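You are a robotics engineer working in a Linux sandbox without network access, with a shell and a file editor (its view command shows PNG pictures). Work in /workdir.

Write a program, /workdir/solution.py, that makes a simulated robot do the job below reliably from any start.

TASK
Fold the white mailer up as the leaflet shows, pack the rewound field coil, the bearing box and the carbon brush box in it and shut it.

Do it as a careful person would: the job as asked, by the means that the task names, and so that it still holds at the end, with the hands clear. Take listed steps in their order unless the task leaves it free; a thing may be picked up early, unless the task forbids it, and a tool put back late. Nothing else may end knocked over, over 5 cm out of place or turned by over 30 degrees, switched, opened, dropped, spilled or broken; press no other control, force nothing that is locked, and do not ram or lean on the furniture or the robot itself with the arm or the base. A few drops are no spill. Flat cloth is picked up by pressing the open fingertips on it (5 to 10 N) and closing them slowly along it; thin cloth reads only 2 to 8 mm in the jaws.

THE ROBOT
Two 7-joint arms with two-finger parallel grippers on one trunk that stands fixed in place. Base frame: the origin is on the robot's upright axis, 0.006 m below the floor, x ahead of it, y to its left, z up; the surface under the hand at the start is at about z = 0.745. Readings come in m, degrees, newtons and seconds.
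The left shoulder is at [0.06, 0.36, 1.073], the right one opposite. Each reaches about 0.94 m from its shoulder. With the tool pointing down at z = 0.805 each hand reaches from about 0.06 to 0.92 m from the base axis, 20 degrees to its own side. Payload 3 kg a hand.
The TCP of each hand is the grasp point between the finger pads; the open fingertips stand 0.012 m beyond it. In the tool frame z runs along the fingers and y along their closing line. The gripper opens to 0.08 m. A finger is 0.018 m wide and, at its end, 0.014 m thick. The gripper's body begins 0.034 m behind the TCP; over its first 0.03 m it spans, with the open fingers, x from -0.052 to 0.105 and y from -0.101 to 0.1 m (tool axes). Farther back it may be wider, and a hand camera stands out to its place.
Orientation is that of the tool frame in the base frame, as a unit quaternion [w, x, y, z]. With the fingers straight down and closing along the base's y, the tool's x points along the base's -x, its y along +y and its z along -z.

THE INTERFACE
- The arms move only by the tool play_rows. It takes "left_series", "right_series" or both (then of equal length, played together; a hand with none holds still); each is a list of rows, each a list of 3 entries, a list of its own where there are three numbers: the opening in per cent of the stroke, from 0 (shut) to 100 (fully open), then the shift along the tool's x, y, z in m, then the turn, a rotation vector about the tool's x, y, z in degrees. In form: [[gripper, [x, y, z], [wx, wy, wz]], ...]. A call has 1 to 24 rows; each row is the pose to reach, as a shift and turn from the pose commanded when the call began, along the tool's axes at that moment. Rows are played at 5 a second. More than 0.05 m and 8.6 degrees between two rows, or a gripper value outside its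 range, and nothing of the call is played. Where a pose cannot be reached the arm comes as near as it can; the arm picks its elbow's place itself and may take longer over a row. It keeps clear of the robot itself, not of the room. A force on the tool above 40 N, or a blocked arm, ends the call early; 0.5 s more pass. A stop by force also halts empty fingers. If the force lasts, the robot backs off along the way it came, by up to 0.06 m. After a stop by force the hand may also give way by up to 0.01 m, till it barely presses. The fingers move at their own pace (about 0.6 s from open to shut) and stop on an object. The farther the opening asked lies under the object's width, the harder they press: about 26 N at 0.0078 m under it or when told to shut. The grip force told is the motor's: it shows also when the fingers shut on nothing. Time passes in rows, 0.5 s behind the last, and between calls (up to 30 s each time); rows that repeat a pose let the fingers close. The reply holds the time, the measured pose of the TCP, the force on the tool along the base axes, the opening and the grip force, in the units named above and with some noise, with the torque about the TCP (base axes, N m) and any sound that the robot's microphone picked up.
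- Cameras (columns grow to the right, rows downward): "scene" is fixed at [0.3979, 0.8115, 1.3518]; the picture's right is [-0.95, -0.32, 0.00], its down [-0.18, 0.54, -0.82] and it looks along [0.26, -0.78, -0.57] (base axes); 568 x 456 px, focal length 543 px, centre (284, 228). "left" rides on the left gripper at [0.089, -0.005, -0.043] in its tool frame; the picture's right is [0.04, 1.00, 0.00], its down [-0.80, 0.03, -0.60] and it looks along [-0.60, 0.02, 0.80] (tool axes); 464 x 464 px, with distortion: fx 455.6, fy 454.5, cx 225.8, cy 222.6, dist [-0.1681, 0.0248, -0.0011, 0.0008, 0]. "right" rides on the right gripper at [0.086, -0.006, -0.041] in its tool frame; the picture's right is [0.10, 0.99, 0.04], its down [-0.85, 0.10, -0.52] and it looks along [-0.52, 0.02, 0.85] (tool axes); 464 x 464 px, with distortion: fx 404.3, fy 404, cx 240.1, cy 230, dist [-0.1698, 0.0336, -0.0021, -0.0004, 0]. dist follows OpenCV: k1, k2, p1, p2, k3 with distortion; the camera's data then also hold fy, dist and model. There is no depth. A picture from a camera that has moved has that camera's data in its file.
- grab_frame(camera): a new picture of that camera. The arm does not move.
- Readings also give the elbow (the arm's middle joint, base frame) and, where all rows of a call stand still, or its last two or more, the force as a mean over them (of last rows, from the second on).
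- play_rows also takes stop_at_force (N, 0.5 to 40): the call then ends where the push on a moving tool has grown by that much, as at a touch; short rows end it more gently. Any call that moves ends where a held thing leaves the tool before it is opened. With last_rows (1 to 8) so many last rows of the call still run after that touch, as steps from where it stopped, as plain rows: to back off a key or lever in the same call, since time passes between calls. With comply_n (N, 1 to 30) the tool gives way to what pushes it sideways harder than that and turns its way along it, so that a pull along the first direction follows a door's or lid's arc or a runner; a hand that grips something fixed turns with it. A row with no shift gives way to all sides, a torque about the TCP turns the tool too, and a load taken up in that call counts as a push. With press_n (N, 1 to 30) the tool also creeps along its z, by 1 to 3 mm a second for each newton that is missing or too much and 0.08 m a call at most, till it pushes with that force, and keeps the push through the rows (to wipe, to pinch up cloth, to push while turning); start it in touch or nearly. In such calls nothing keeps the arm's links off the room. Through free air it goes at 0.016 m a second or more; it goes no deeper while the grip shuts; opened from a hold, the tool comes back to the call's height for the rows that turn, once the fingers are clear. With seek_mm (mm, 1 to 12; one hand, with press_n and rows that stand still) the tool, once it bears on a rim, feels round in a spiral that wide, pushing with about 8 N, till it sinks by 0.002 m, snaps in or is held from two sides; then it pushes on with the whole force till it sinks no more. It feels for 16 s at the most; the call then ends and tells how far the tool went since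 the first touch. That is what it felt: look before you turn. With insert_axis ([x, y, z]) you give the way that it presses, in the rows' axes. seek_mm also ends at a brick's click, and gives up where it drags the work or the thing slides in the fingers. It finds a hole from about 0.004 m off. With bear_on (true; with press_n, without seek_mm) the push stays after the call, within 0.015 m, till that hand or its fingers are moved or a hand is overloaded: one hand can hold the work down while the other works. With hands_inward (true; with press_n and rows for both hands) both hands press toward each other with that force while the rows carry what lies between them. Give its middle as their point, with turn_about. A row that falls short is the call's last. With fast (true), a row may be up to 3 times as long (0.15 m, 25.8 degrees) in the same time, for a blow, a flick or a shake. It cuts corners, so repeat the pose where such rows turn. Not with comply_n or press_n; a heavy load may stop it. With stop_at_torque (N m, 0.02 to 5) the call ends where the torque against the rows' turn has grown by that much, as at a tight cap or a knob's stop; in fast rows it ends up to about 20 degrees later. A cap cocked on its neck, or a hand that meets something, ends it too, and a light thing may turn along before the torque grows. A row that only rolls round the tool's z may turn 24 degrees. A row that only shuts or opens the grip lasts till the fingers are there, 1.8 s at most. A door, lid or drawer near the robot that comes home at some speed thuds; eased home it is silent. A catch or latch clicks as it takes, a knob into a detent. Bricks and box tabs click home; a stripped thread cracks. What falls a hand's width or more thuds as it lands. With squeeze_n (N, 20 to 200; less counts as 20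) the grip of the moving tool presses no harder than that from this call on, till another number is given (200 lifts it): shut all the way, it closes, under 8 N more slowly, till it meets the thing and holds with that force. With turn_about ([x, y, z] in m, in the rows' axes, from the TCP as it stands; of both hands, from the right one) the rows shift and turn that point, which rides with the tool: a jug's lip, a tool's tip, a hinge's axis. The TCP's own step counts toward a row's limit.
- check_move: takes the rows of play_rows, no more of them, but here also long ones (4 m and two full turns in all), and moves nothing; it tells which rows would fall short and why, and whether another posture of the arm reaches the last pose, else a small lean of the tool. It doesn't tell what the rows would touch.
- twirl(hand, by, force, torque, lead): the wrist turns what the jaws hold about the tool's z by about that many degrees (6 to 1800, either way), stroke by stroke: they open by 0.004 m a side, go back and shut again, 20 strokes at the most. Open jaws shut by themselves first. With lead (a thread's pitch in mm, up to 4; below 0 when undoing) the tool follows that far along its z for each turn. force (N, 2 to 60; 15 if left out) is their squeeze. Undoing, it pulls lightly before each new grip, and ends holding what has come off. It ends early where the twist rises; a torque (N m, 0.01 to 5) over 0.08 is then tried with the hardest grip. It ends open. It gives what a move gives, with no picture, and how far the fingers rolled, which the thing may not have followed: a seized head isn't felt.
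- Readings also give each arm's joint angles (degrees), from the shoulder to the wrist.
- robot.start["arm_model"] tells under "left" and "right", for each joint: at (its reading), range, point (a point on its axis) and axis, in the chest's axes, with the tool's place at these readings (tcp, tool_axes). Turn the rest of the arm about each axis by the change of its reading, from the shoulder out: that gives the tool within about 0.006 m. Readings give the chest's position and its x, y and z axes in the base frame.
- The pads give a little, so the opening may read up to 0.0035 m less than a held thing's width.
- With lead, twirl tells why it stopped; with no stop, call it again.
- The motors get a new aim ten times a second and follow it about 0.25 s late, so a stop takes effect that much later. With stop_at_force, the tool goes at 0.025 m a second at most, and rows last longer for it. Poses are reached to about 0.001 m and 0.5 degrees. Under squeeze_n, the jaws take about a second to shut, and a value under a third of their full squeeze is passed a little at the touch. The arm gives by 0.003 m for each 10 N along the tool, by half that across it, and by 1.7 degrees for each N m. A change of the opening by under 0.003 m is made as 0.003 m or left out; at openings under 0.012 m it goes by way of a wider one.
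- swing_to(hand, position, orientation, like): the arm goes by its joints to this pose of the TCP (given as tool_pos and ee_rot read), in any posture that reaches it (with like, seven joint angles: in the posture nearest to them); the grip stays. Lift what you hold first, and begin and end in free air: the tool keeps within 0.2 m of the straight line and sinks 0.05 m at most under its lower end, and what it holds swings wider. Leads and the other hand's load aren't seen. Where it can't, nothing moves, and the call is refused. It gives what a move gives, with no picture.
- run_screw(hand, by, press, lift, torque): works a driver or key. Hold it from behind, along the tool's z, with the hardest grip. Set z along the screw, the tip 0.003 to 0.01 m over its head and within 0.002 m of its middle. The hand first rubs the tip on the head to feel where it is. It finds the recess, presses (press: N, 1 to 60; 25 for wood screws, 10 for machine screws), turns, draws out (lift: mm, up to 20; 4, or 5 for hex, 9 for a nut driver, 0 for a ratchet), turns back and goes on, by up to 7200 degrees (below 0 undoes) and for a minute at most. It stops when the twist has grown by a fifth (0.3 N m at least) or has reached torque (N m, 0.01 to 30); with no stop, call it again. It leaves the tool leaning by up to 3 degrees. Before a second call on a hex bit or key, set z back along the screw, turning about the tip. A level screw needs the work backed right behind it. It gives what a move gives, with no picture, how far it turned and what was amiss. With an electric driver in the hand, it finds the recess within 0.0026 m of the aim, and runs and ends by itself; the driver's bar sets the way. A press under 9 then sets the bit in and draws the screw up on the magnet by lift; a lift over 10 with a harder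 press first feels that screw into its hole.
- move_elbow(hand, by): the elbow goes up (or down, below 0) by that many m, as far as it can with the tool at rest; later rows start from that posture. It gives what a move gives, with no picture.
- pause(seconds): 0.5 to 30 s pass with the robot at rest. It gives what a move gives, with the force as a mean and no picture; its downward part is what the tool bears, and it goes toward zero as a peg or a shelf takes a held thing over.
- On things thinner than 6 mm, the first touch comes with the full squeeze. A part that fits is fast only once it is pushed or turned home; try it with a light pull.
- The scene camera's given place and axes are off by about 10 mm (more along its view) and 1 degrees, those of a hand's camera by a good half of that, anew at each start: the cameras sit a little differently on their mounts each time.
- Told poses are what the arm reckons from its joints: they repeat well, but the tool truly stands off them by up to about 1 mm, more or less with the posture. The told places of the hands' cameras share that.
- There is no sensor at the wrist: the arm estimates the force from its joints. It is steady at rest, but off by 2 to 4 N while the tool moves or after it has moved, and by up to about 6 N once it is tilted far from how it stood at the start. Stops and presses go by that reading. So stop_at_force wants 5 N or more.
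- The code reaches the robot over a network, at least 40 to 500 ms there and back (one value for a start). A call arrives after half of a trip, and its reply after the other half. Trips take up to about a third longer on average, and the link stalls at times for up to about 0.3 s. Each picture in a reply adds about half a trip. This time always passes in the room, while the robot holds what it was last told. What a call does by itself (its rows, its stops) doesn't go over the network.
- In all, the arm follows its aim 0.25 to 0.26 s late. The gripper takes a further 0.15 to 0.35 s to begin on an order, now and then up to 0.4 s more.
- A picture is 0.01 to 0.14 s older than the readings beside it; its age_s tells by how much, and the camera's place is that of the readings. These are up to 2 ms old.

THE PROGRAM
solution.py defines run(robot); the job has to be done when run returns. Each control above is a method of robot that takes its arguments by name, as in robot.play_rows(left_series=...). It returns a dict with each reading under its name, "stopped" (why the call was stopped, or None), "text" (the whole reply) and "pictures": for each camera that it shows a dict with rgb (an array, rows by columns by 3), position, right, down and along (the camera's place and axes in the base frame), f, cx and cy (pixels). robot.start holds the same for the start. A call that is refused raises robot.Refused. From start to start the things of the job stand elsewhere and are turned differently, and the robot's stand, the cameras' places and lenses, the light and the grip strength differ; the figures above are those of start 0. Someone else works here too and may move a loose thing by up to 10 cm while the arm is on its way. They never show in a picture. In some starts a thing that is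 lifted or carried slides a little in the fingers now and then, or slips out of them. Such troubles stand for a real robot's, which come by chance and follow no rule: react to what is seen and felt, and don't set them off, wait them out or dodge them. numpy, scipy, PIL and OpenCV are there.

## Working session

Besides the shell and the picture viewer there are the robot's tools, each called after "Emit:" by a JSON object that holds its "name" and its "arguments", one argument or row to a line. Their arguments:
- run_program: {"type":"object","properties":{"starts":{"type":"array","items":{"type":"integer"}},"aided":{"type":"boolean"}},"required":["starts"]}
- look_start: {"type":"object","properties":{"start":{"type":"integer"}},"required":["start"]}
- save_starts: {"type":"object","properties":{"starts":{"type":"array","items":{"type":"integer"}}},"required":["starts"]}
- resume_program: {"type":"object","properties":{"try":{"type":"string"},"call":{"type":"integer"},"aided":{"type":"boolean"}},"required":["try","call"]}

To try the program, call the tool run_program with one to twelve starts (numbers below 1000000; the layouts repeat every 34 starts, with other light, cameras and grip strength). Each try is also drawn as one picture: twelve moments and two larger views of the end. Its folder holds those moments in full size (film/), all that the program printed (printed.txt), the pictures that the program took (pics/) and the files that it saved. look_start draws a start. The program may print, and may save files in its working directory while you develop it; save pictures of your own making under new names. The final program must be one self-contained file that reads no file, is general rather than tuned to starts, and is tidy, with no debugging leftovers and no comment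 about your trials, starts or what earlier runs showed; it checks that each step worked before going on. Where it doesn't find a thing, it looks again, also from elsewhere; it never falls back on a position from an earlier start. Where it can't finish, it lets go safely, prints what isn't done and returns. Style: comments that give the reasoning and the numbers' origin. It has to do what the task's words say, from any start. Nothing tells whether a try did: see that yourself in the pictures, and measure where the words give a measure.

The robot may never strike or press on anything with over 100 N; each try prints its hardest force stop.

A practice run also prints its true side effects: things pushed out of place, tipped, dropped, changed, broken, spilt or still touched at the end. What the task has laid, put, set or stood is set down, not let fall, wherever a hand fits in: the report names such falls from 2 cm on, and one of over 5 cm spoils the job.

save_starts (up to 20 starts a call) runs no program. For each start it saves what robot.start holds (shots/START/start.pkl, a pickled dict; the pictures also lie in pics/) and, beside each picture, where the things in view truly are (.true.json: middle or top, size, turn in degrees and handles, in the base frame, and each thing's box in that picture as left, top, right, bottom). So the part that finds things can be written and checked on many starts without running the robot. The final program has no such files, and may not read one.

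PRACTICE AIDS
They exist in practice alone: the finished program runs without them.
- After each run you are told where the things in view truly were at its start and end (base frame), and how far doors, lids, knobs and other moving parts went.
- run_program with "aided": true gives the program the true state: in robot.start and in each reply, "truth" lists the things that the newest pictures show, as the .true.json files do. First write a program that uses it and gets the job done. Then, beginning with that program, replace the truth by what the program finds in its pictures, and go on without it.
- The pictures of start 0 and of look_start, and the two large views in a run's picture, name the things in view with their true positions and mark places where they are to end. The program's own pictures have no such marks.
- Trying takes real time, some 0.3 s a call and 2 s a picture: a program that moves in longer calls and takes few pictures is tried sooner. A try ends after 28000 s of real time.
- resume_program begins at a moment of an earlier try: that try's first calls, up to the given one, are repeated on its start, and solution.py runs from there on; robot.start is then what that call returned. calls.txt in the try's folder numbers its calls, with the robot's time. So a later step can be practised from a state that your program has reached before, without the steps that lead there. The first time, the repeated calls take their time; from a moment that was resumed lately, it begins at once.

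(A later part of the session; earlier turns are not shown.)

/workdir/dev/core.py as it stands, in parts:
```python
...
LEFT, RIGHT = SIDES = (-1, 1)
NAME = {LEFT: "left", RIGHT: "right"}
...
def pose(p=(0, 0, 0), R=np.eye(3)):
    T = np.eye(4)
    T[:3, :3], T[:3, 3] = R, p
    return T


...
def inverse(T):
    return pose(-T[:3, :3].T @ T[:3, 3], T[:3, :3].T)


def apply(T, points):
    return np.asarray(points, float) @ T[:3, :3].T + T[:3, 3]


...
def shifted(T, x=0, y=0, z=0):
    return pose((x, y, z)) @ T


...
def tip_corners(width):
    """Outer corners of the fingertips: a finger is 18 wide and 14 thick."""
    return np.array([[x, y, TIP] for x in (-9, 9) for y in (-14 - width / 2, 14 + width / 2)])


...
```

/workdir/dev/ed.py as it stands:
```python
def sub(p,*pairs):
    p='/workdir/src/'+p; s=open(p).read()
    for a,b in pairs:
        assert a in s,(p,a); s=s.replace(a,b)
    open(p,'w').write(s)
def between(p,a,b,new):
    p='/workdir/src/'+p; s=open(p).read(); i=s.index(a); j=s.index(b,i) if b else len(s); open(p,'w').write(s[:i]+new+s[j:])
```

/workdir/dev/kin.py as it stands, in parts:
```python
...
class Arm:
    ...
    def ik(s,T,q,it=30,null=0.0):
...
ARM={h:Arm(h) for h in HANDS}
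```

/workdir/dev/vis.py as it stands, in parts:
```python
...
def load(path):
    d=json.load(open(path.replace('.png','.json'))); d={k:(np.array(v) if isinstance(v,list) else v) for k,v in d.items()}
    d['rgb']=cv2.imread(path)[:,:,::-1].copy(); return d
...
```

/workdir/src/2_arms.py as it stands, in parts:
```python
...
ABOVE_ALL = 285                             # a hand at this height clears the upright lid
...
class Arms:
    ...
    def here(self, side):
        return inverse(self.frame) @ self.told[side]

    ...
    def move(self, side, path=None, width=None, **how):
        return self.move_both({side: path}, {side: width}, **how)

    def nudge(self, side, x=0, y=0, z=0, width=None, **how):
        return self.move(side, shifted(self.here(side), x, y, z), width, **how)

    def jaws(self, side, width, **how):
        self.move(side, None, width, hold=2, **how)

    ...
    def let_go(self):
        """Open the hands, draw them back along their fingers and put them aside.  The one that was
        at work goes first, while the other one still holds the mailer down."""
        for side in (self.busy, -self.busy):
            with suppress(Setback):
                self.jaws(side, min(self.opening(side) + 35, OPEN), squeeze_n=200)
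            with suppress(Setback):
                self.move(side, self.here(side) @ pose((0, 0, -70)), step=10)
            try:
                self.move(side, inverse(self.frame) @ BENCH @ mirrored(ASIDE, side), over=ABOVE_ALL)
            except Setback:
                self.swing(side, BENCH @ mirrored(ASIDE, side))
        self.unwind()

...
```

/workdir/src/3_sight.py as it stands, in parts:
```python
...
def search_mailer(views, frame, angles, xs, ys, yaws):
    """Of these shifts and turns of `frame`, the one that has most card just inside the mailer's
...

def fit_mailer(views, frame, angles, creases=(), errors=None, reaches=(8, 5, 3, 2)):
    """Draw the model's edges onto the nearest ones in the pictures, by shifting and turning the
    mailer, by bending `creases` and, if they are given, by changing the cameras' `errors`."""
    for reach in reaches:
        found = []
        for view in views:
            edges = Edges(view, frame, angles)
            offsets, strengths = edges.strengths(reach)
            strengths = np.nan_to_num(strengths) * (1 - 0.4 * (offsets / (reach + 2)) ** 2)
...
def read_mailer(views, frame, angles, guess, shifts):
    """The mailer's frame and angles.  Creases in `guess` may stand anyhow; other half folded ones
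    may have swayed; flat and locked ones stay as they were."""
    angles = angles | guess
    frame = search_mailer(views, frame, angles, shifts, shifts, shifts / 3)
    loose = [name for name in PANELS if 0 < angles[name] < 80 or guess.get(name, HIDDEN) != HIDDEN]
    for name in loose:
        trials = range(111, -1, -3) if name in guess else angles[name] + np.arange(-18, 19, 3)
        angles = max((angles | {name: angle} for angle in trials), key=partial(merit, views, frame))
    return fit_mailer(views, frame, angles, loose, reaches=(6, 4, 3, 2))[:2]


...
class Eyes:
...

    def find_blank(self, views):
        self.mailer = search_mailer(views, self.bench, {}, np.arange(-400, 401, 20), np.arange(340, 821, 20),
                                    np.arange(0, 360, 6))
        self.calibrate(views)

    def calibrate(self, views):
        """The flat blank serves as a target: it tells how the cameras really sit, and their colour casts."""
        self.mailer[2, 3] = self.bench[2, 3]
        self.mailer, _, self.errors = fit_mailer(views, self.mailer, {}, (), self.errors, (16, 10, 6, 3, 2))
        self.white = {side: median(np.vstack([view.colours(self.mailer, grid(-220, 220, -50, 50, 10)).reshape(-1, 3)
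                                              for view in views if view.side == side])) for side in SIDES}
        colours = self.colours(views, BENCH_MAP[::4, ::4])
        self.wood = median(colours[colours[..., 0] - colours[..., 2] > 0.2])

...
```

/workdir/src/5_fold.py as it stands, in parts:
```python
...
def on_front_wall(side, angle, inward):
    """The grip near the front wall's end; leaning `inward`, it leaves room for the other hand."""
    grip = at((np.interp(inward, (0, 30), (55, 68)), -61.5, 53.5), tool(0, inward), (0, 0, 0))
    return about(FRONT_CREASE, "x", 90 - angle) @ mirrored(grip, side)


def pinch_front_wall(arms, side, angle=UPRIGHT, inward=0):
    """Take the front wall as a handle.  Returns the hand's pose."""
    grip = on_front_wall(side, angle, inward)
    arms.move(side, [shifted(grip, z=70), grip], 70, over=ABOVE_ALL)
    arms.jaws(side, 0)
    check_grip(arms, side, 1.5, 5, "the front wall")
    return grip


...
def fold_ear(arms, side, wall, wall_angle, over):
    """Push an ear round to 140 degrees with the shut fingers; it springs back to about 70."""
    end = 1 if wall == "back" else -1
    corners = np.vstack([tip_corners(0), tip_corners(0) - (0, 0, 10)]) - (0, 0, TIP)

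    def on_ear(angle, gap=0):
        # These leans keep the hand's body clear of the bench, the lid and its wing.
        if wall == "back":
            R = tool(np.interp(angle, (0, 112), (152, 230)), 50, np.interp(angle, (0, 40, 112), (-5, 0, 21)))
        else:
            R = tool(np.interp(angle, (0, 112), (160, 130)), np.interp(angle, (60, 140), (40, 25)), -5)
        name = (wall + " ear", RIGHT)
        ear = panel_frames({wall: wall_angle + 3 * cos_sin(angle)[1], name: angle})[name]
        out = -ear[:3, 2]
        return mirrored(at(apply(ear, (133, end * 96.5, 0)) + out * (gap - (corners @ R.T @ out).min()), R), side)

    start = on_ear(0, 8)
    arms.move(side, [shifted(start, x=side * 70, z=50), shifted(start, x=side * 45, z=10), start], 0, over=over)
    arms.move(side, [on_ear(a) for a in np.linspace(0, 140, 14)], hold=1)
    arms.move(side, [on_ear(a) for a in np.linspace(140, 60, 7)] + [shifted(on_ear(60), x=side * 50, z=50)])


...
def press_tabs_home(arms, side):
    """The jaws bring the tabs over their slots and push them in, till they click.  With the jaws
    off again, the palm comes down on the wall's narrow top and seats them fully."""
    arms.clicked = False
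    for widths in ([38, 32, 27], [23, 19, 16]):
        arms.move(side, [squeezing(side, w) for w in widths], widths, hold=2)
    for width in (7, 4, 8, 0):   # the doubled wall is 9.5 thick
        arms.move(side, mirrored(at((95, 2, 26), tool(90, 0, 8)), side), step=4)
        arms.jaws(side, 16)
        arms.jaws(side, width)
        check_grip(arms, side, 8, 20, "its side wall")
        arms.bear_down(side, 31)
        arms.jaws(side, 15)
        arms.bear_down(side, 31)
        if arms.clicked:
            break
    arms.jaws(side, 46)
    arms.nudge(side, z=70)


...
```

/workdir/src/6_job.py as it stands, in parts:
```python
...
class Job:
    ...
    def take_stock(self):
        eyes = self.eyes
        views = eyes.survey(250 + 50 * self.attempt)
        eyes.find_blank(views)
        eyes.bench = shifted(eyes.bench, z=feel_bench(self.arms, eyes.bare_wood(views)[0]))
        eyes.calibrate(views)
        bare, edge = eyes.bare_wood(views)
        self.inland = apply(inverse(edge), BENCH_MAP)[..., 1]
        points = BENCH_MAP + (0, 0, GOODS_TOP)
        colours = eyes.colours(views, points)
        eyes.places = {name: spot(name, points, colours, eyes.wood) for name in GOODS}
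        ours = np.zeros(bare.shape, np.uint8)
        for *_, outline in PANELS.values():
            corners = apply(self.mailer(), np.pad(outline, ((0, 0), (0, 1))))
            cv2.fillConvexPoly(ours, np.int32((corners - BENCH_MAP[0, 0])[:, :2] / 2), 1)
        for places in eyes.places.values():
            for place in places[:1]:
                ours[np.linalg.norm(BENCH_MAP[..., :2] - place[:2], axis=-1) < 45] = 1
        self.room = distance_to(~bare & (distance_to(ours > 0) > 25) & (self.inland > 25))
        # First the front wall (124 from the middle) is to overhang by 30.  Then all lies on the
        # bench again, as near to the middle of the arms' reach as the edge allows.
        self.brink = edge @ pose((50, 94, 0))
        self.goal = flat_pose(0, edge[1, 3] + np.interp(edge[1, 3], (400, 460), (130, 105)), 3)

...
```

Emit:
{"name": "run_program", "arguments": {
  "starts": [9,10,11,15],
  "aided": true
}}

```text
start 9: the program ran to its end; ended at 870 s after 351 calls; force stops 2, the hardest at 47 N; side effects: none; picture: runs/067_start9/film.png
truly, at the start (base frame, m): white mailer middle [0.511, 0.266, 0.734], turned 149.0 degrees; rewound field coil middle [0.594, 0.032, 0.742], turned -121.0 degrees; white mailer inside top [0.509, 0.263, 0.736], turned 149.0 degrees; bearing box middle [0.528, 0.502, 0.741], turned 89.0 degrees; carbon brush box middle [0.627, -0.132, 0.742], turned -176.0 degrees; white mailer left lid wing middle [0.509, 0.051, 0.734], turned to -0.0 degrees (shut 90.0, open 0.0); white mailer left back ear middle [0.568, 0.124, 0.734], turned to -0.0 degrees (shut 90.0, open 0.0); white mailer lid middle [0.415, 0.109, 0.734], turned to -0.0 degrees (shut 90.0, open 0.0); white mailer tuck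 flap middle [0.369, 0.034, 0.734], turned to 0.0 degrees (shut 90.0, open 0.0); white mailer left inner wall middle [0.681, 0.163, 0.734], turned to -0.0 degrees (shut 90.0, open 0.0); white mailer left wall top middle [0.652, 0.181, 0.734], turned to -0.0 degrees (shut 90.0, open 0.0); white mailer back wall middle [0.462, 0.187, 0.734], turned to -0.0 degrees (shut 90.0, open 0.0); white mailer left outer wall middle [0.622, 0.199, 0.734], turned to -0.0 degrees (shut 90.0, open 0.0); white mailer right front ear middle [0.454, 0.408, 0.734], turned to -0.0 degrees (shut 90.0, open 0.0); white mailer front wall middle [0.559, 0.346, 0.734], turned to -0.0 degrees (shut 90.0, open 0.0); white mailer right outer wall middle [0.4, 0.334, 0.734], turned to -0.0 degrees (shut 90.0, open 0.0)
truly, at the end (base frame, m): white mailer right wall top middle [0.463, -0.058, 0.797], turned to 90.4 degrees (shut 90.0, open 0.0); white mailer left wall top middle [0.455, 0.132, 0.797], turned to 90.1 degrees (shut 90.0, open 0.0); white mailer left lid wing middle [0.456, 0.123, 0.772], turned to 93.8 degrees (shut 90.0, open 0.0); white mailer right lid wing middle [0.463, -0.045, 0.773], turned to 102.8 degrees (shut 90.0, open 0.0); white mailer right outer wall middle [0.463, -0.061, 0.766], turned to 89.6 degrees (shut 90.0, open 0.0); white mailer left outer wall middle [0.455, 0.136, 0.766], turned to 89.6 degrees (shut 90.0, open 0.0); white mailer right inner wall middle [0.463, -0.054, 0.766], turned to 89.0 degrees (shut 90.0, open 0.0); white mailer left inner wall middle [0.456, 0.129, 0.766], turned to 89.3 degrees (shut 90.0, open 0.0); white mailer lid middle [0.46, 0.037, 0.795], turned to 90.8 degrees (shut 90.0, open 0.0); white mailer front wall middle [0.397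, 0.035, 0.766], turned to 89.2 degrees (shut 90.0, open 0.0); white mailer tuck flap middle [0.4, 0.035, 0.765], turned to 88.9 degrees (shut 90.0, open 0.0); white mailer back wall middle [0.52, 0.04, 0.766], turned to 91.1 degrees (shut 90.0, open 0.0)
truly, parts that move: white mailer left lid wing turns from 90 (shut) to 0 (open) degrees: -0 at the start, -1.4 to 172 on the way, 93.8 at the end; white mailer left back ear turns from 90 (shut) to 0 (open) degrees: -0 at the start, -0 to 161.1 on the way, 89.6 at the end; white mailer lid turns from 90 (shut) to 0 (open) degrees: -0 at the start, -1.2 to 90.8 on the way, 90.8 at the end; white mailer tuck flap turns from 90 (shut) to 0 (open) degrees: 0 at the start, -0.2 to 108.9 on the way, 88.9 at the end; white mailer left inner wall turns from 90 (shut) to 0 (open) degrees: -0 at the start, -0 to 106.6 on the way, 89.3 at the end; white mailer left wall top turns from 90 (shut) to 0 (open) degrees: -0 at the start, -0.1 to 99.4 on the way, 90.1 at the end; white mailer back wall turns from 90 (shut) to 0 (open) degrees: -0 at the start, -0 to 91.1 on the way, 91.1 at the end; white mailer left outer wall turns from 90 (shut) to 0 (open) degrees: -0 at the start, -1.7 to 90.4 on the way, 89.6 at the end
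While locking the right wall: stopped in row 3 (right hand): the force on the tool passed its limit at 47 N (the readings are from after the stop); the commanded pose is now the measured one
While locking the left wall: stopped in row 15 (right hand): the force on the tool passed its limit at 46 N (the readings are from after the stop); the commanded pose is now the measured one
The mailer is folded, packed and shut.

start 10: the program ran to its end; ended at 795 s after 351 calls; force stops 0; side effects: none; picture: runs/067_start10/film.png
truly, at the start (base frame, m): white mailer middle [0.647, 0.041, 0.749], turned 54.0 degrees; rewound field coil middle [0.789, -0.207, 0.757], turned -157.0 degrees; white mailer inside top [0.644, 0.043, 0.751], turned 54.0 degrees; bearing box middle [0.786, 0.26, 0.756], turned -150.0 degrees; carbon brush box middle [0.69, -0.367, 0.757], turned -164.0 degrees; white mailer left inner wall middle [0.529, -0.12, 0.749], turned to -0.0 degrees (shut 90.0, open 0.0); white mailer left wall top middle [0.549, -0.092, 0.749], turned to -0.0 degrees (shut 90.0, open 0.0); white mailer left front ear middle [0.648, -0.112, 0.749], turned to -0.0 degrees (shut 90.0, open 0.0); white mailer left outer wall middle [0.57, -0.064, 0.749], turned to 0.0 degrees (shut 90.0, open 0.0); white mailer lid middle [0.499, 0.15, 0.749], turned to -0.0 degrees (shut 90.0, open 0.0); white mailer left back ear middle [0.501, -0.003, 0.749], turned to -0.0 degrees (shut 90.0, open 0.0); white mailer back wall middle [0.572, 0.096, 0.749], turned to -0.0 degrees (shut 90.0, open 0.0); white mailer right lid wing middle [0.564, 0.24, 0.749], turned to -0.0 degrees (shut 90.0, open 0.0); white mailer tuck flap middle [0.428, 0.202, 0.749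], turned to 0.0 degrees (shut 90.0, open 0.0); white mailer right back ear middle [0.646, 0.193, 0.749], turned to -0.0 degrees (shut 90.0, open 0.0); white mailer left lid wing middle [0.432, 0.062, 0.749], turned to -0.0 degrees (shut 90.0, open 0.0)
truly, at the end (base frame, m): white mailer right wall top middle [0.566, -0.09, 0.812], turned to 89.9 degrees (shut 90.0, open 0.0); white mailer left wall top middle [0.56, 0.1, 0.812], turned to 90.4 degrees (shut 90.0, open 0.0); white mailer right lid wing middle [0.565, -0.077, 0.787], turned to 102.7 degrees (shut 90.0, open 0.0); white mailer left lid wing middle [0.561, 0.091, 0.787], turned to 92.9 degrees (shut 90.0, open 0.0); white mailer right outer wall middle [0.566, -0.093, 0.781], turned to 89.6 degrees (shut 90.0, open 0.0); white mailer left outer wall middle [0.56, 0.104, 0.781], turned to 89.6 degrees (shut 90.0, open 0.0); white mailer right inner wall middle [0.565, -0.086, 0.781], turned to 89.5 degrees (shut 90.0, open 0.0); white mailer left inner wall middle [0.56, 0.096, 0.781], turned to 89.0 degrees (shut 90.0, open 0.0); white mailer lid middle [0.563, 0.005, 0.81], turned to 91.1 degrees (shut 90.0, open 0.0); white mailer front wall middle [0.501, 0.003, 0.781], turned to 89.2 degrees (shut 90.0, open 0.0); white mailer tuck flap middle [0.504, 0.003, 0.78], turned to 88.5 degrees (shut 90.0, open 0.0); white mailer back wall middle [0.624, 0.007, 0.781], turned to 91.1 degrees (shut 90.0, open 0.0)
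truly, parts that move: white mailer left inner wall turns from 90 (shut) to 0 (open) degrees: -0 at the start, -0 to 106.2 on the way, 89 at the end; white mailer left wall top turns from 90 (shut) to 0 (open) degrees: -0 at the start, -0.1 to 99.5 on the way, 90.4 at the end; white mailer left front ear turns from 90 (shut) to 0 (open) degrees: -0 at the start, -0.1 to 160.5 on the way, 89.5 at the end; white mailer left outer wall turns from 90 (shut) to 0 (open) degrees: 0 at the start, -1.5 to 90.4 on the way, 89.6 at the end; white mailer lid turns from 90 (shut) to 0 (open) degrees: -0 at the start, -1.4 to 91.1 on the way, 91.1 at the end; white mailer left back ear turns from 90 (shut) to 0 (open) degrees: -0 at the start, -0 to 157.9 on the way, 89.5 at the end; white mailer back wall turns from 90 (shut) to 0 (open) degrees: -0 at the start, -0 to 91.1 on the way, 91.1 at the end; white mailer right lid wing turns from 90 (shut) to 0 (open) degrees: -0 at the start, -0 to 172 on the way, 102.7 at the end
While making room where the rewound field coil lies: a finger came down on something at the rewound field coil
The mailer is folded, packed and shut.

start 11: the program ran to its end; ended at 284 s after 119 calls; force stops 0; side effects: none; picture: runs/067_start11/film.png
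truly, at the start (base frame, m): white mailer middle [0.613, -0.105, 0.751], turned -169.0 degrees; rewound field coil middle [0.479, -0.269, 0.758], turned -55.0 degrees; white mailer inside top [0.613, -0.109, 0.752], turned -169.0 degrees; bearing box middle [0.788, 0.255, 0.758], turned 60.0 degrees; carbon brush box middle [0.547, -0.383, 0.758], turned 7.0 degrees; white mailer right lid wing middle [0.539, -0.308, 0.751], turned to 0.0 degrees (shut 90.0, open 0.0); white mailer tuck flap middle [0.664, -0.373, 0.751], turned to 0.0 degrees (shut 90.0, open 0.0); white mailer lid middle [0.647, -0.287, 0.751], turned to 0.0 degrees (shut 90.0, open 0.0); white mailer right front ear middle [0.475, -0.038, 0.751], turned to -0.0 degrees (shut 90.0, open 0.0); white mailer right back ear middle [0.51, -0.219, 0.751], turned to -0.0 degrees (shut 90.0, open 0.0); white mailer back wall middle [0.63, -0.197, 0.751], turned to -0.1 degrees (shut 90.0, open 0.0); white mailer left lid wing middle [0.756, -0.267, 0.751], turned to -0.0 degrees (shut 90.0, open 0.0); white mailer right wall top middle [0.451, -0.136, 0.751], turned to -0.0 degrees (shut 90.0, open 0.0); white mailer right inner wall middle [0.417, -0.143, 0.751], turned to -0.0 degrees (shut 90.0, open 0.0); white mailer right outer wall middle [0.485, -0.13, 0.751], turned to -0.0 degrees (shut 90.0, open 0.0); white mailer front wall middle [0.595, -0.014, 0.751], turned to -0.0 degrees (shut 90.0, open 0.0)
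truly, at the end (base frame, m): white mailer middle [0.611, -0.111, 0.751], turned -170.0 degrees; rewound field coil middle [0.467, -0.425, 0.758], turned 0.0 degrees; white mailer inside top [0.612, -0.115, 0.752], turned -170.0 degrees; bearing box middle [0.786, 0.354, 0.758], turned 90.0 degrees; carbon brush box middle [0.55, -0.459, 0.758], turned 0.0 degrees; white mailer right lid wing middle [0.535, -0.313, 0.751], turned to 0.0 degrees (shut 90.0, open 0.0); white mailer right back ear middle [0.507, -0.223, 0.751], turned to 0.0 degrees (shut 90.0, open 0.0); white mailer tuck flap middle [0.66, -0.379, 0.751], turned to 0.0 degrees (shut 90.0, open 0.0); white mailer right inner wall middle [0.415, -0.147, 0.751], turned to -0.0 degrees (shut 90.0, open 0.0); white mailer lid middle [0.644, -0.293, 0.751], turned to -0.0 degrees (shut 90.0, open 0.0); white mailer right wall top middle [0.449, -0.141, 0.751], turned to -0.0 degrees (shut 90.0, open 0.0); white mailer right outer wall middle [0.483, -0.134, 0.751], turned to 0.0 degrees (shut 90.0, open 0.0)
truly, parts that move: white mailer right lid wing turns from 90 (shut) to 0 (open) degrees: 0 at the start, 0 to 0 on the way, 0 at the end; white mailer tuck flap turns from 90 (shut) to 0 (open) degrees: 0 at the start, 0 to 0 on the way, 0 at the end; white mailer lid turns from 90 (shut) to 0 (open) degrees: 0 at the start, 0 to 0 on the way, -0 at the end; white mailer right front ear turns from 90 (shut) to 0 (open) degrees: -0 at the start, -0 to -0 on the way, 0 at the end; white mailer right back ear turns from 90 (shut) to 0 (open) degrees: -0 at the start, -0 to -0 on the way, 0 at the end; white mailer back wall turns from 90 (shut) to 0 (open) degrees: -0.1 at the start, -0.1 to -0 on the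 way, -0 at the end; white mailer left lid wing turns from 90 (shut) to 0 (open) degrees: -0 at the start, -0 to -0 on the way, -0 at the end; white mailer right wall top turns from 90 (shut) to 0 (open) degrees: -0 at the start, -0 to -0 on the way, -0 at the end
While making room where the rewound field coil lies: the right hand does not hold the rewound field coil
While laying the blank square: a fingertip came down on the card
While laying the blank square: a fingertip came down on the card
While laying the blank square: a fingertip came down on the card
While laying the blank square: a fingertip came down on the card
Not done: laying the blank square, folding the front wall up, folding the back wall up, folding the right ears in, folding the left ears in, creasing the right wall, locking the right wall, locking the left wall, packing the rewound field coil, packing the bearing box, packing the carbon brush box, finding the packed mailer, shutting the lid

start 15: the program ran to its end; ended at 883 s after 369 calls; force stops 4, the hardest at 43 N; side effects: none; picture: runs/067_start15/film.png
truly, at the start (base frame, m): white mailer middle [0.457, -0.124, 0.745], turned -112.0 degrees; rewound field coil middle [0.429, -0.381, 0.754], turned -90.0 degrees; white mailer inside top [0.46, -0.125, 0.746], turned -112.0 degrees; bearing box middle [0.613, 0.41, 0.751], turned -20.0 degrees; carbon brush box middle [0.596, -0.305, 0.755], turned -178.0 degrees; white mailer right inner wall middle [0.383, -0.309, 0.745], turned to -0.0 degrees (shut 90.0, open 0.0); white mailer right wall top middle [0.396, -0.277, 0.745], turned to -0.0 degrees (shut 90.0, open 0.0); white mailer left wall top middle [0.517, 0.03, 0.745], turned to -0.0 degrees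 (shut 90.0, open 0.0); white mailer left inner wall middle [0.53, 0.061, 0.745], turned to -0.0 degrees (shut 90.0, open 0.0); white mailer left outer wall middle [0.505, -0.003, 0.745], turned to -0.0 degrees (shut 90.0, open 0.0); white mailer right outer wall middle [0.408, -0.244, 0.745], turned to 0.0 degrees (shut 90.0, open 0.0); white mailer left front ear middle [0.416, 0.024, 0.745], turned to -0.0 degrees (shut 90.0, open 0.0); white mailer right back ear middle [0.497, -0.271, 0.745], turned to 0.0 degrees (shut 90.0, open 0.0); white mailer left back ear middle [0.587, -0.044, 0.745], turned to 0.0 degrees (shut 90.0, open 0.0); white mailer right front ear middle [0.326, -0.203, 0.745], turned to -0.0 degrees (shut 90.0, open 0.0); white mailer right lid wing middle [0.588, -0.295, 0.745], turned to -0.0 degrees (shut 90.0, open 0.0)
truly, at the end (base frame, m): white mailer right wall top middle [0.478, -0.095, 0.808], turned to 89.1 degrees (shut 90.0, open 0.0); white mailer left wall top middle [0.473, 0.095, 0.808], turned to 89.3 degrees (shut 90.0, open 0.0); white mailer right lid wing middle [0.478, -0.082, 0.783], turned to 102.6 degrees (shut 90.0, open 0.0); white mailer right outer wall middle [0.478, -0.099, 0.777], turned to 89.6 degrees (shut 90.0, open 0.0); white mailer left lid wing middle [0.473, 0.086, 0.782], turned to 92.6 degrees (shut 90.0, open 0.0); white mailer right inner wall middle [0.478, -0.091, 0.777], turned to 90.2 degrees (shut 90.0, open 0.0); white mailer left outer wall middle [0.473, 0.098, 0.777], turned to 89.6 degrees (shut 90.0, open 0.0); white mailer left inner wall middle [0.473, 0.091, 0.777], turned to 90.0 degrees (shut 90.0, open 0.0); white mailer lid middle [0.476, 0.0, 0.806], turned to 91.0 degrees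 (shut 90.0, open 0.0); white mailer front wall middle [0.414, -0.002, 0.776], turned to 89.2 degrees (shut 90.0, open 0.0); white mailer tuck flap middle [0.417, -0.002, 0.775], turned to 88.6 degrees (shut 90.0, open 0.0); white mailer back wall middle [0.536, 0.002, 0.776], turned to 91.1 degrees (shut 90.0, open 0.0)
truly, parts that move: white mailer right inner wall turns from 90 (shut) to 0 (open) degrees: -0 at the start, -0.1 to 109 on the way, 90.2 at the end; white mailer right wall top turns from 90 (shut) to 0 (open) degrees: -0 at the start, -0.2 to 99.3 on the way, 89.1 at the end; white mailer left wall top turns from 90 (shut) to 0 (open) degrees: -0 at the start, -0.2 to 99.4 on the way, 89.3 at the end; white mailer left inner wall turns from 90 (shut) to 0 (open) degrees: -0 at the start, -0 to 109.3 on the way, 90 at the end; white mailer left outer wall turns from 90 (shut) to 0 (open) degrees: -0 at the start, -5 to 90.4 on the way, 89.6 at the end; white mailer right outer wall turns from 90 (shut) to 0 (open) degrees: 0 at the start, 0 to 92.8 on the way, 89.6 at the end; white mailer left front ear turns from 90 (shut) to 0 (open) degrees: -0 at the start, -1.4 to 160.4 on the way, 89.5 at the end; white mailer right back ear turns from 90 (shut) to 0 (open) degrees: 0 at the start, -1.7 to 127.6 on the way, 89.6 at the end
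While making room where the rewound field coil lies: the right hand does not hold the rewound field coil
While folding the right ears in: stopped in row 14 (right hand): the force on the tool passed its limit at 40 N (the readings are from after the stop); the commanded pose is now the measured one
While folding the left ears in: stopped in row 15 (right hand): the force on the tool passed its limit at 40 N (the readings are from after the stop); the commanded pose is now the measured one
While locking the right wall: stopped in row 3 (right hand): the force on the tool passed its limit at 43 N (the readings are from after the stop); the commanded pose is now the measured one
While locking the left wall: stopped in row 15 (right hand): the force on the tool passed its limit at 40 N (the readings are from after the stop); the commanded pose is now the measured one
The mailer is folded, packed and shut.
```

```bash
cd /workdir && for r in 9 15; do echo "--- $r"; grep -B4 -A2 "passed its limit.*'}" runs/067_start$r/out.txt | grep -v "^##\|^   !" | cut -c1-170; grep watch runs/067_start$r/out.txt | cut -c1-170; done; echo --- 11; grep -m1 -B12 "came down on the card" runs/067_start11/out.txt | cut -c1-170
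```

```text
--- 9
209 bear_down:69 R[95,3,23 F2,-6,24 g9.4/12N] rt=81
210 bear_down:69 R[95,3,22 F3,-7,28 g9.4/12N] box 1,1,-1/0,0,1 rt=90 ri=91
211 bear_down:69 R[95,3,22 F4,-8,32 g9.4/12N] 
212 press_tabs_home:0 R[95,3,22 F1,-1,1 g15.6] 
213 bear_down:69 R[93,3,22 F4,-11,41 g15.6] box 1,2,-1/0,0,0 lbe=62
--
219 let_go:45 L[-421,-39,329 F0,1,-2 g74.5] box -33,2,-1/0,0,4 
   ~ 220 right 127,47,-142,152,28,71,-35 > -14,-37,4,153,2,64,-12 0.6,-0.1,0.1
221 views_from:26 L[-168,-30,297 F0,0,-1 g79.6] R[168,-32,298 F0,-1,0 g79.6] 
== 223 watch q0.60 5s moved -34,1,3d err 1.2,0.7,-0.7/0.5 F=84 B=87 lfe=74(55) lbe=74(56) rfe=90 rbe=90 ro=89 rt=90 ri=90
224 pinch_front_wall:48 R[60,-63,68 F1,-4,4 g69.4] box 1,1,-1/0,0,0 
== 102 watch q0.98 0s moved 0,0,-0d err 1.5,0.7,-0.7/0.0 
== 115 watch q0.82 1s moved 0,1,-0d err 1.1,0.4,-0.7/0.4 F=69
== 138 watch q0.68 1s moved -1,-3,0d err 0.7,1.5,-0.7/-0.3 B=64
== 151 watch q0.73 1s moved -1,1,0d err 1.4,0.9,-0.7/-0.4 F=63 rfe=70 rbe=74
== 164 watch q0.75 1s moved 0,1,-0d err 1.0,0.9,-0.7/-0.3 F=58 lfe=74 lbe=72
== 183 watch q0.72 2s moved -1,-2,0d err 2.2,1.8,-0.7/-0.3 F=70 lfe=75(70) lbe=73(69) rbe=60(71) ro=47
== 223 watch q0.60 5s moved -34,1,3d err 1.2,0.7,-0.7/0.5 F=84 B=87 lfe=74(55) lbe=74(56) rfe=90 rbe=90 ro=89 rt=90 ri=90
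== 233 watch q0.72 4s moved -1,0,0d err 1.4,1.0,-0.7/0.3 F=89 lfe=56 lbe=60 lt=-21(1) li=24(1)
== 270 watch q0.64 1s moved 1,-1,-0d err 1.9,0.1,-0.7/0.6 F=93 lfe=90 lbe=90 lo=91 lt=90 li=90
== 317 watch q0.66 0s moved -1,-1,-0d err 2.0,0.5,-0.7/0.6 
== 351 watch q0.85 1s moved -2,-1,-4d err 2.4,1.1,-0.7/-0.5 L=91 T=90 lw=90 rw=90(103)
--- 15
122 press_down:31 L[-200,1,6 F0,-5,22 g79.9] 
124 fold_ear:32 R[134,103,19 F0,0,-1 g0.0/28N] box 1,1,1/0,0,1 
125 fold_ear:33 R[73,49,48 F1,1,1 g0.0/28N] B=49 rbe=128
126 fold_ear:34 R[178,54,95 F0,0,0 g0.0/29N] rbe=66
127 fold_ear:32 L[-200,1,7 F1,-3,10 g79.9] R[141,-100,27 F-1,1,-1 g0.0] box 0,1,1/0,0,1 F=68
--
148 press_down:31 R[200,0,8 F-1,-3,25 g79.2] 
150 fold_ear:32 L[-133,105,11 F-1,-1,2 g0.0/32N] box 1,0,1/0,0,1 
151 fold_ear:33 L[-71,58,48 F-2,-2,2 g0.0/32N] lbe=141 B=54
152 fold_ear:34 L[-177,62,94 F0,-2,2 g0.0/32N] lbe=73
153 fold_ear:32 L[-146,-103,15 F1,-1,2 g0.0/32N] R[201,1,8 F2,1,-1 g79.5] box 5,3,1/0,0,0 
--
217 bear_down:69 R[95,2,25 F1,-4,19 g9.6/14N] 
218 bear_down:69 R[95,2,25 F1,-6,27 g9.6/14N] ri=96 rt=85
219 bear_down:69 R[95,2,24 F2,-6,30 g9.6/14N] ri=91 rt=90
220 press_tabs_home:0 R[95,2,24 F0,1,1 g14.4] 
221 bear_down:69 R[93,3,24 F2,-10,38 g14.4] box 1,2,1/0,0,0 lbe=70
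--
227 let_go:45 L[-417,-64,321 F-1,-1,1 g74.7] 
   ~ 228 right 128,47,-143,152,28,71,-34 > -14,-37,4,153,3,64,-12 0.1,0.4,0.1
229 views_from:26 L[-169,-30,298 F0,0,1 g79.9] R[169,-30,297 F-1,0,0 g79.5] box -32,4,1/0,0,5 
== 231 watch q0.80 5s moved -33,3,5d err 1.3,0.0,1.2/0.5 F=83(87) B=87 lfe=62(58) lbe=75(62) rfe=90 rbe=90 ro=90 rt=90 ri=90
232 pinch_front_wall:48 R[64,-60,70 F-1,0,1 g69.6] box 0,0,1/0,0,1 
== 84 watch q0.98 0s moved 1,0,-0d err 0.9,0.5,1.2/0.5 
== 97 watch q0.86 1s moved 1,2,-1d err -0.5,0.4,1.2/0.7 F=69
== 120 watch q0.75 1s moved -5,-5,-2d err 1.2,0.8,1.2/0.8 B=60
== 136 watch q0.78 2s moved -6,9,2d err 1.7,0.7,1.2/0.7 B=51 rbe=66
== 146 watch q0.80 1s moved 0,0,-0d err 1.0,0.8,1.2/0.8 F=54 rfe=74
== 162 watch q0.83 3s moved 7,7,-1d err 1.4,1.2,1.2/0.4 F=59 lbe=77
== 172 watch q0.85 1s moved 0,0,-0d err 1.7,0.8,1.2/0.5 lfe=74(69)
== 190 watch q0.84 2s moved -1,1,0d err 0.9,0.8,1.2/0.3 F=70 lfe=74(69) ro=49
== 231 watch q0.80 5s moved -33,3,5d err 1.3,0.0,1.2/0.5 F=83(87) B=87 lfe=62(58) lbe=75(62) rfe=90 rbe=90 ro=90 rt=90 ri=90
== 241 watch q0.87 4s moved -1,0,0d err 1.2,0.7,1.2/0.4 F=87 lbe=66(62) lt=-23(1) li=25(1)
== 278 watch q0.78 1s moved -1,1,-0d err 1.1,-0.3,1.2/0.8 lfe=90 lbe=90 lo=90 lt=90 li=90
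== 323 watch q0.81 0s moved 0,-1,0d err 1.6,0.4,1.2/0.6 
== 335 watch q0.83 0s moved 0,-1,0d err 1.3,0.4,1.2/0.9 
== 369 watch q0.95 1s moved -1,4,-2d err 1.3,1.3,1.2/0.8 L=91 T=90 lw=90 rw=90(103)
--- 11
62 set_down:94 R[458,550,29 F0,-2,1 g30.6/16N] 
63 set_down:95 R[459,550,7 F-1,-1,2 g30.6/16N] 
64 set_down:95 R[459,550,7 F-2,-2,8 g30.6/16N] 
65 set_down:95 R[459,550,7 F-1,0,2 g30.6/16N] 
66 set_down:96 R[459,550,7 F-1,0,2 g38.6] 
67 set_down:97 R[458,550,77 F0,1,0 g38.6] 
68 views_from:26 L[-250,378,488 F1,0,0 g79.8] R[249,377,487 F0,-1,0 g80.0] 
== 70 calibrate at 102,599,-79d err -13.4,5.9,-0.5/-0.4
71 slide_blank:55 L[-23,753,9 F0,0,-1 g0.0/21N] R[227,444,6 F0,0,2 g0.0/21N] box -13,6,-1/0,0,-1 
72 slide_blank:59 L[-23,753,4 F0,0,1 g0.0/21N] 
73 slide_blank:59 L[-23,753,4 F-1,-2,5 g0.0/21N] 
74 slide_blank:59 L[-23,753,4 F1,0,1 g0.0/21N] 
## While laying the blank square: a fingertip came down on the card
```

```bash
cd /workdir/dev && cat > jl.py <<'E'
import sys,pickle,kin
from core import *
L=pickle.load(open(f'/workdir/runs/{sys.argv[1]}/log.pkl','rb'))['log']; side=int(sys.argv[2])
f=lambda v:','.join(f'{x:.0f}' for x in v)
HULL={'body':[(x,y,z) for x in(-18,18) for y in(-101,101) for z in(-37,-108)],'block':[(x,y,z) for x in(-52,) for y in(-15,15) for z in(-43,-84)],'cam':[(x,y,z) for x in(75,108) for y in(-12,12) for z in(-45,-85)]}
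for r in L:
    if r['n'] in map(int,sys.argv[3:]):
        I=inverse(r['frame']); P=apply(I,kin.ARM[NAME[side]].fk(np.array(r['q'][side]))[1]); T=I@r['meas'][side]
        print(r['n'],'q',f(r['q'][side]),'| elbow',f(P[3]),'j5',f(P[4]),'j7',f(P[6]),'| tip',f(apply(T,(0,0,12))),*[f'{k} {f(min(apply(T,v),key=lambda p:p[2]))}' for k,v in HULL.items()])
E
python3 jl.py 067_start15 1 126 127 141 142 143 231 232 241 242 243; python3 jl.py 067_start15 -1 152 153 166 167 168; python3 jl.py 067_start9 1 223 224 234 235; cd ..; ./rg 067_start15 242 244; ./rg 067_start9 234 236; grep -n "^127\|^153\|^232" runs/067_start15/calls.txt | cut -c1-300
```

```text
126 q 31,21,-22,134,83,57,39 | elbow 279,-250,597 j5 294,-3,291 j7 263,47,166 | tip 178,54,95 body 242,148,104 block 255,57,89 cam 176,74,188
127 q 41,18,-16,151,92,43,7 | elbow 250,-278,606 j5 220,-119,248 j7 212,-92,112 | tip 141,-100,27 body 212,-187,40 block 217,-95,35 cam 126,-128,116
141 q 59,21,-21,140,77,30,8 | elbow 217,-289,598 j5 122,-97,270 j7 119,-33,147 | tip 73,-42,46 body 174,-92,57 block 136,-9,74 cam 61,-101,119
142 q 44,8,-28,151,76,45,4 | elbow 305,-303,633 j5 268,-86,308 j7 251,-41,178 | tip 179,-49,93 body 267,-121,89 block 253,-30,101 cam 175,-96,176
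232 q 32,16,6,142,83,22,-133 | elbow 257,-302,613 j5 120,-129,288 j7 119,-63,166 | tip 64,-60,70 body 103,-162,101 block 46,-77,143 cam 186,-73,65
242 q 22,23,18,137,78,19,-134 | elbow 265,-290,590 j5 118,-129,262 j7 117,-64,140 | tip 62,-62,43 body 103,-164,75 block 45,-79,117 cam 184,-74,38
243 q 22,24,18,137,78,18,-134 | elbow 265,-289,589 j5 118,-129,262 j7 118,-64,139 | tip 62,-62,43 body 103,-164,75 block 45,-79,116 cam 184,-74,38
152 q 13,18,-6,138,86,49,38 | elbow -329,-226,607 j5 -292,5,291 j7 -262,55,166 | tip -177,62,94 body -242,155,103 block -254,64,88 cam -176,82,187
153 q 24,18,1,153,101,38,1 | elbow -290,-237,605 j5 -224,-115,238 j7 -218,-96,101 | tip -146,-103,15 body -217,-191,28 block -223,-98,22 cam -132,-132,105
166 q 29,18,-2,153,103,38,2 | elbow -280,-244,606 j5 -211,-118,241 j7 -205,-96,104 | tip -134,-104,18 body -205,-192,31 block -210,-100,26 cam -119,-133,107
167 q 40,18,-3,143,77,23,9 | elbow -253,-266,607 j5 -123,-109,272 j7 -119,-43,150 | tip -72,-52,49 body -174,-102,60 block -136,-19,77 cam -61,-111,122
168 q 26,4,-10,156,79,40,4 | elbow -333,-298,640 j5 -267,-96,310 j7 -251,-51,180 | tip -179,-58,95 body -267,-130,91 block -253,-39,103 cam -174,-105,177
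224 q 38,16,3,144,94,22,-144 | elbow 242,-289,622 j5 112,-125,289 j7 117,-67,164 | tip 60,-63,68 body 101,-165,96 block 43,-81,141 cam 182,-74,61
234 q 28,23,15,139,88,19,-140 | elbow 257,-267,600 j5 113,-121,264 j7 118,-64,138 | tip 62,-63,42 body 102,-165,74 block 44,-79,115 cam 184,-76,37
235 q 28,23,15,139,88,18,-140 | elbow 257,-268,600 j5 113,-121,265 j7 119,-64,139 | tip 62,-63,42 body 102,-164,75 block 45,-79,116 cam 184,-75,37
242 pinch_front_wall:48 R[62,-62,43 F-1,0,0 g69.9] box 1,0,1/0,0,1 
243 pinch_front_wall:49 R[62,-62,43 F-1,0,0 g3.0/41N] box 2,-1,1/0,0,0 F=89
234 pinch_front_wall:48 R[62,-63,42 F0,-3,2 g69.4] box 1,1,-1/0,0,0 
235 pinch_front_wall:49 R[62,-63,42 F0,-3,2 g2.7/30N] box 2,-1,0/0,0,0 
127:127 279.9 s play_rows
153:153 357.4 s play_rows
232:232 562.1 s play_rows
```

```bash
cd /workdir/dev && python3 - <<'E'
from fake import *
import pickle
L={r['n']:r for r in pickle.load(open('/workdir/runs/067_start15/log.pkl','rb'))['log']}
class P(Fake):
    def play(s,rows,o):
        for side,r in rows.items():
            for i,(T,w) in enumerate(r):
                X=inverse(s.frame)@T; s.q[side],e=kin.ARM[NAME[side]].ik(T,s.q[side]); print(i+1,apply(X,(0,0,12)).round(),'low',apply(X,tip_corners(0))[:,2].min().round(),s.q[side].round())
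        raise SystemExit
r=L[152]; a=P(r['q'],r['frame']); a.told=r['told']
fold_ear(a,LEFT,'front',54,None)
E
cd ..; ls runs/067_start15/film; python3 - <<'E'
import cv2,glob
fs=sorted(glob.glob('/workdir/runs/067_start15/film/*'))
cv2.imwrite('/workdir/tmp/a.png',cv2.hconcat([cv2.imread(f) for f in fs[3:5]]))
E
```

```text
1 [-180.   43.   91.] low 84.0 [ 14.  16.  -5. 141.  85.  48.  35.]
2 [-183.   25.   88.] low 81.0 [ 14.  14.  -5. 144.  85.  47.  32.]
3 [-186.    6.   84.] low 78.0 [ 15.  13.  -5. 146.  85.  46.  28.]
4 [-189.  -12.   81.] low 74.0 [ 15.  12.  -5. 149.  85.  45.  25.]
5 [-192.  -31.   77.] low 70.0 [ 15.  10.  -5. 152.  85.  44.  22.]
6 [-194.  -49.   74.] low 67.0 [ 16.   9.  -4. 154.  85.  43.  19.]
7 [-197.  -68.   70.] low 63.0 [ 16.   8.  -4. 157.  85.  42.  15.]
8 [-200.  -86.   67.] low 59.0 [ 17.   6.  -3. 159.  85.  41.  12.]
9 [-203. -104.   64.] low 56.0 [ 18.   5.  -3. 161.  86.  40.   9.]
10 [-195. -104.   50.] low 43.0 [ 18.   9.  -2. 160.  90.  39.   6.]
11 [-186. -104.   37.] low 29.0 [ 19.  12.  -1. 158.  93.  39.   3.]
12 [-178. -104.   24.] low 16.0 [ 20.  15.  -0. 156.  96.  39.   1.]
13 [-163. -104.   20.] low 13.0 [ 21.  17.   1. 155.  99.  38.   1.]
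14 [-148. -104.   17.] low 9.0 [ 22.  18.   2. 154. 101.  37.   1.]
15 [-133. -104.   14.] low 6.0 [ 23.  19.   3. 152. 103.  36.   1.]
00_0s.png
01_35s.png
02_72s.png
03_100s.png
04_153s.png
05_197s.png
06_282s.png
07_354s.png
08_494s.png
09_611s.png
10_794s.png
11_883s.png
```

View /workdir/tmp/a.png

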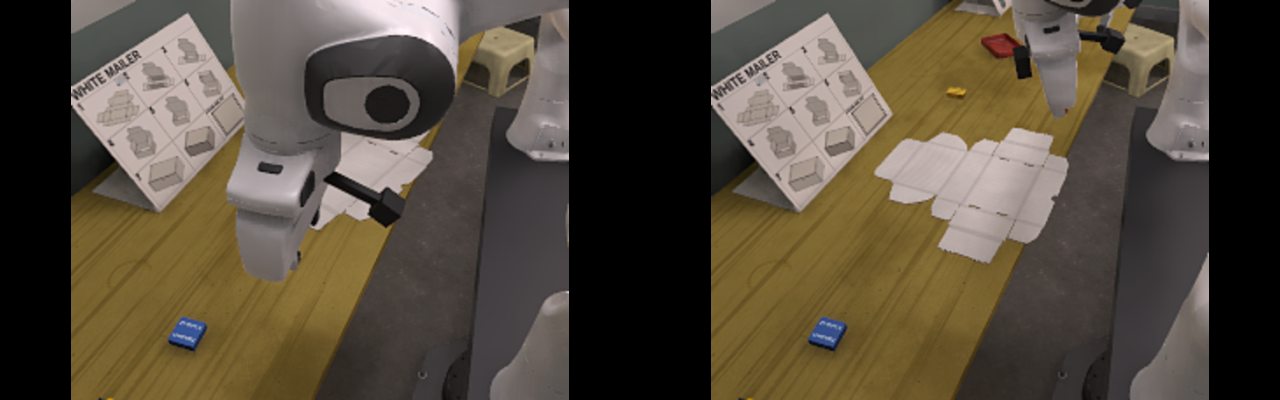

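```bash
cd /workdir && grep calibrate runs/067_start11/out.txt; grep -h calibrate runs/06[4-7]*/out.txt | sed 's/.*err//' | tr '\n' ' '; ls runs/067_start11/pics | grep png | tr '\n' ' '; cat runs/067_start11/pics/$(ls runs/067_start11/pics | grep json | grep -v true | tail -1) | tr -d ' \n' | cut -c1-600
```

```text
== 9 calibrate at 103,608,-78d err -5.0,2.6,4.5/-0.6
== 14 calibrate at 103,608,-78d err -4.0,2.8,-0.5/-0.8
== 70 calibrate at 102,599,-79d err -13.4,5.9,-0.5/-0.4
== 83 calibrate at 103,599,-79d err -13.4,5.7,-0.5/-0.3
== 96 calibrate at 106,598,-79d err -13.1,6.4,-0.5/-1.0
== 109 calibrate at 106,598,-79d err -13.1,6.4,-0.5/-1.0
 0.0,-3.1,-2.5/-0.4  -0.1,-3.2,-0.3/0.2  -0.2,-6.1,-0.3/-0.5  -7.8,0.7,-0.3/0.2  0.4,4.0,-0.3/-0.4  -0.1,0.5,-0.3/-0.3  -1.7,2.1,1.5/0.1  -2.4,1.3,-16.7/0.4  1.1,0.1,-10.5/0.4  1.6,0.5,-0.5/-0.4  -2.7,2.8,-0.5/0.5  -3.4,1.0,-0.5/0.0  0.7,0.5,-0.5/-0.2  0.0,0.3,-3.5/0.4  -0.4,0.6,0.4/-0.1  -3.4,-1.0,0.4/0.2  -3.1,-3.4,0.4/-0.2  -0.6,-0.6,0.4/-0.2  0.0,-3.2,-2.5/-0.4  -0.1,-3.2,-0.4/0.2  -0.3,-6.0,-0.4/-0.6  -6.7,0.0,-0.4/0.4  -0.1,3.9,-0.4/-0.0  -0.5,0.5,-0.4/0.1  -1.7,2.2,1.5/0.2  -0.9,2.0,1.5/0.0  -1.0,1.9,-0.3/0.2  4.6,4.0,-0.3/0.2  2.9,4.1,-0.3/0.6  -0.4,0.0,-0.3/0.5  -0.1,0.4,-3.5/0.4  -0.6,0.7,0.4/-0.1  -3.6,-0.8,0.4/0.2  -3.8,-2.8,0.4/-0.2  -0.7,-0.7,0.4/-0.2  2.2,-1.1,2.5/0.6  1.8,-1.3,0.0/0.2  -0.2,-6.8,0.0/0.1  5.0,-6.0,0.0/0.0  5.0,4.1,0.0/-0.7  0.2,0.2,0.0/-0.6  -5.0,2.6,4.5/-0.6  -4.0,2.8,-0.5/-0.8  -13.4,5.9,-0.5/-0.4  -13.4,5.7,-0.5/-0.3  -13.1,6.4,-0.5/-1.0  -13.1,6.4,-0.5/-1.0  0.2,2.0,-1.5/0.1  -0.3,1.8,1.2/0.7  -5.4,4.8,1.2/0.1  -4.5,4.3,1.2/0.4  1.4,0.3,1.2/0.5  -1.3,0.6,-12.5/0.4  -2.6,0.1,-0.7/-0.2  -5.2,-2.4,-0.7/0.2  -5.3,1.2,-0.7/0.1  1.6,1.6,-0.7/-0.5  1.4,0.3,-0.7/-0.3 000_left.png 000_right.png 000_scene.png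 002_left.png 003_right.png 006_left.png 007_right.png 009_left.png 010_right.png 020_right.png 038_right.png 056_left.png 073_right.png 090_left.png 091_right.png 106_left.png 107_right.png 122_left.png 123_right.png 137_left.png 138_right.png {"position":[0.319,-0.3002,1.3016],"right":[-0.5251,0.8506,0.0298],"down":[0.7276,0.4305,0.5341],"along":[0.4415,0.3022,-0.8449],"f":392.1,"cx":245.9,"cy":218.1,"fy":392.0,"dist":[-0.1771,0.0435,0.0001,0.0004,0],"model":"radial","age_s":0.039}
```

```bash
cd /workdir && python3 - <<'E'
import sys; sys.path.insert(0,'dev')
from ed import *
between('3_sight.py','    def find_blank','    def calibrate','''    def find_blank(self, views):
        rough = search_mailer(views, self.bench, {}, np.arange(-400, 401, 20), np.arange(340, 821, 20),
                              np.arange(0, 360, 6))
        self.mailer = fit_mailer(views, rough, {}, (16, 10, 6, 3))[0]

''')
sub('3_sight.py',('def fit_mailer(views, frame, angles, creases=(), errors=None, reaches=(8, 5, 3, 2)):','def fit_mailer(views, frame, angles, reaches, creases=(), errors=None):'),
 ('fit_mailer(views, frame, angles, loose, reaches=(6, 4, 3, 2))','fit_mailer(views, frame, angles, (6, 4, 3, 2), loose)'),
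 ('fit_mailer(views, self.mailer, {}, (), self.errors, (16, 10, 6, 3, 2))','fit_mailer(views, self.mailer, {}, (16, 10, 6, 3, 2), (), self.errors)'))
sub('6_job.py',('''        eyes.find_blank(views)
''','''        eyes.find_blank(views)
        eyes.calibrate(views)
'''))
sub('5_fold.py',('''    arms.move(side, [shifted(start, x=side * 70, z=50), shifted(start, x=side * 45, z=10), start], 0, over=over)
''','''    way_in = [shifted(start, side * x, end * y, z) for x, y, z in ((70, 18, 50), (45, 18, 10), (5, 14, 2), (0, 0, 0))]
    arms.move(side, way_in, 0, over=over)
'''),('(0, 30), (55, 68))','(0, 30), (55, 64))'),('''    arms.move(side, [shifted(grip, z=70), grip], 70, over=ABOVE_ALL)
''','''    arms.move(side, [shifted(grip, z=70), shifted(grip, z=24)], 70, over=ABOVE_ALL)
    arms.move(side, grip, step=6)
'''),('''        arms.jaws(side, 15)
''','''        arms.nudge(side, z=5, width=15, hold=2)
'''))
sub('2_arms.py',('''                self.move(side, self.here(side) @ pose((0, 0, -70)), step=10)
''','''                lifted = shifted(self.here(side), z=15)
                self.move(side, [lifted, lifted @ pose((0, 0, -70))], step=10)
'''))
E
./full
```

```text
(no output)
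```

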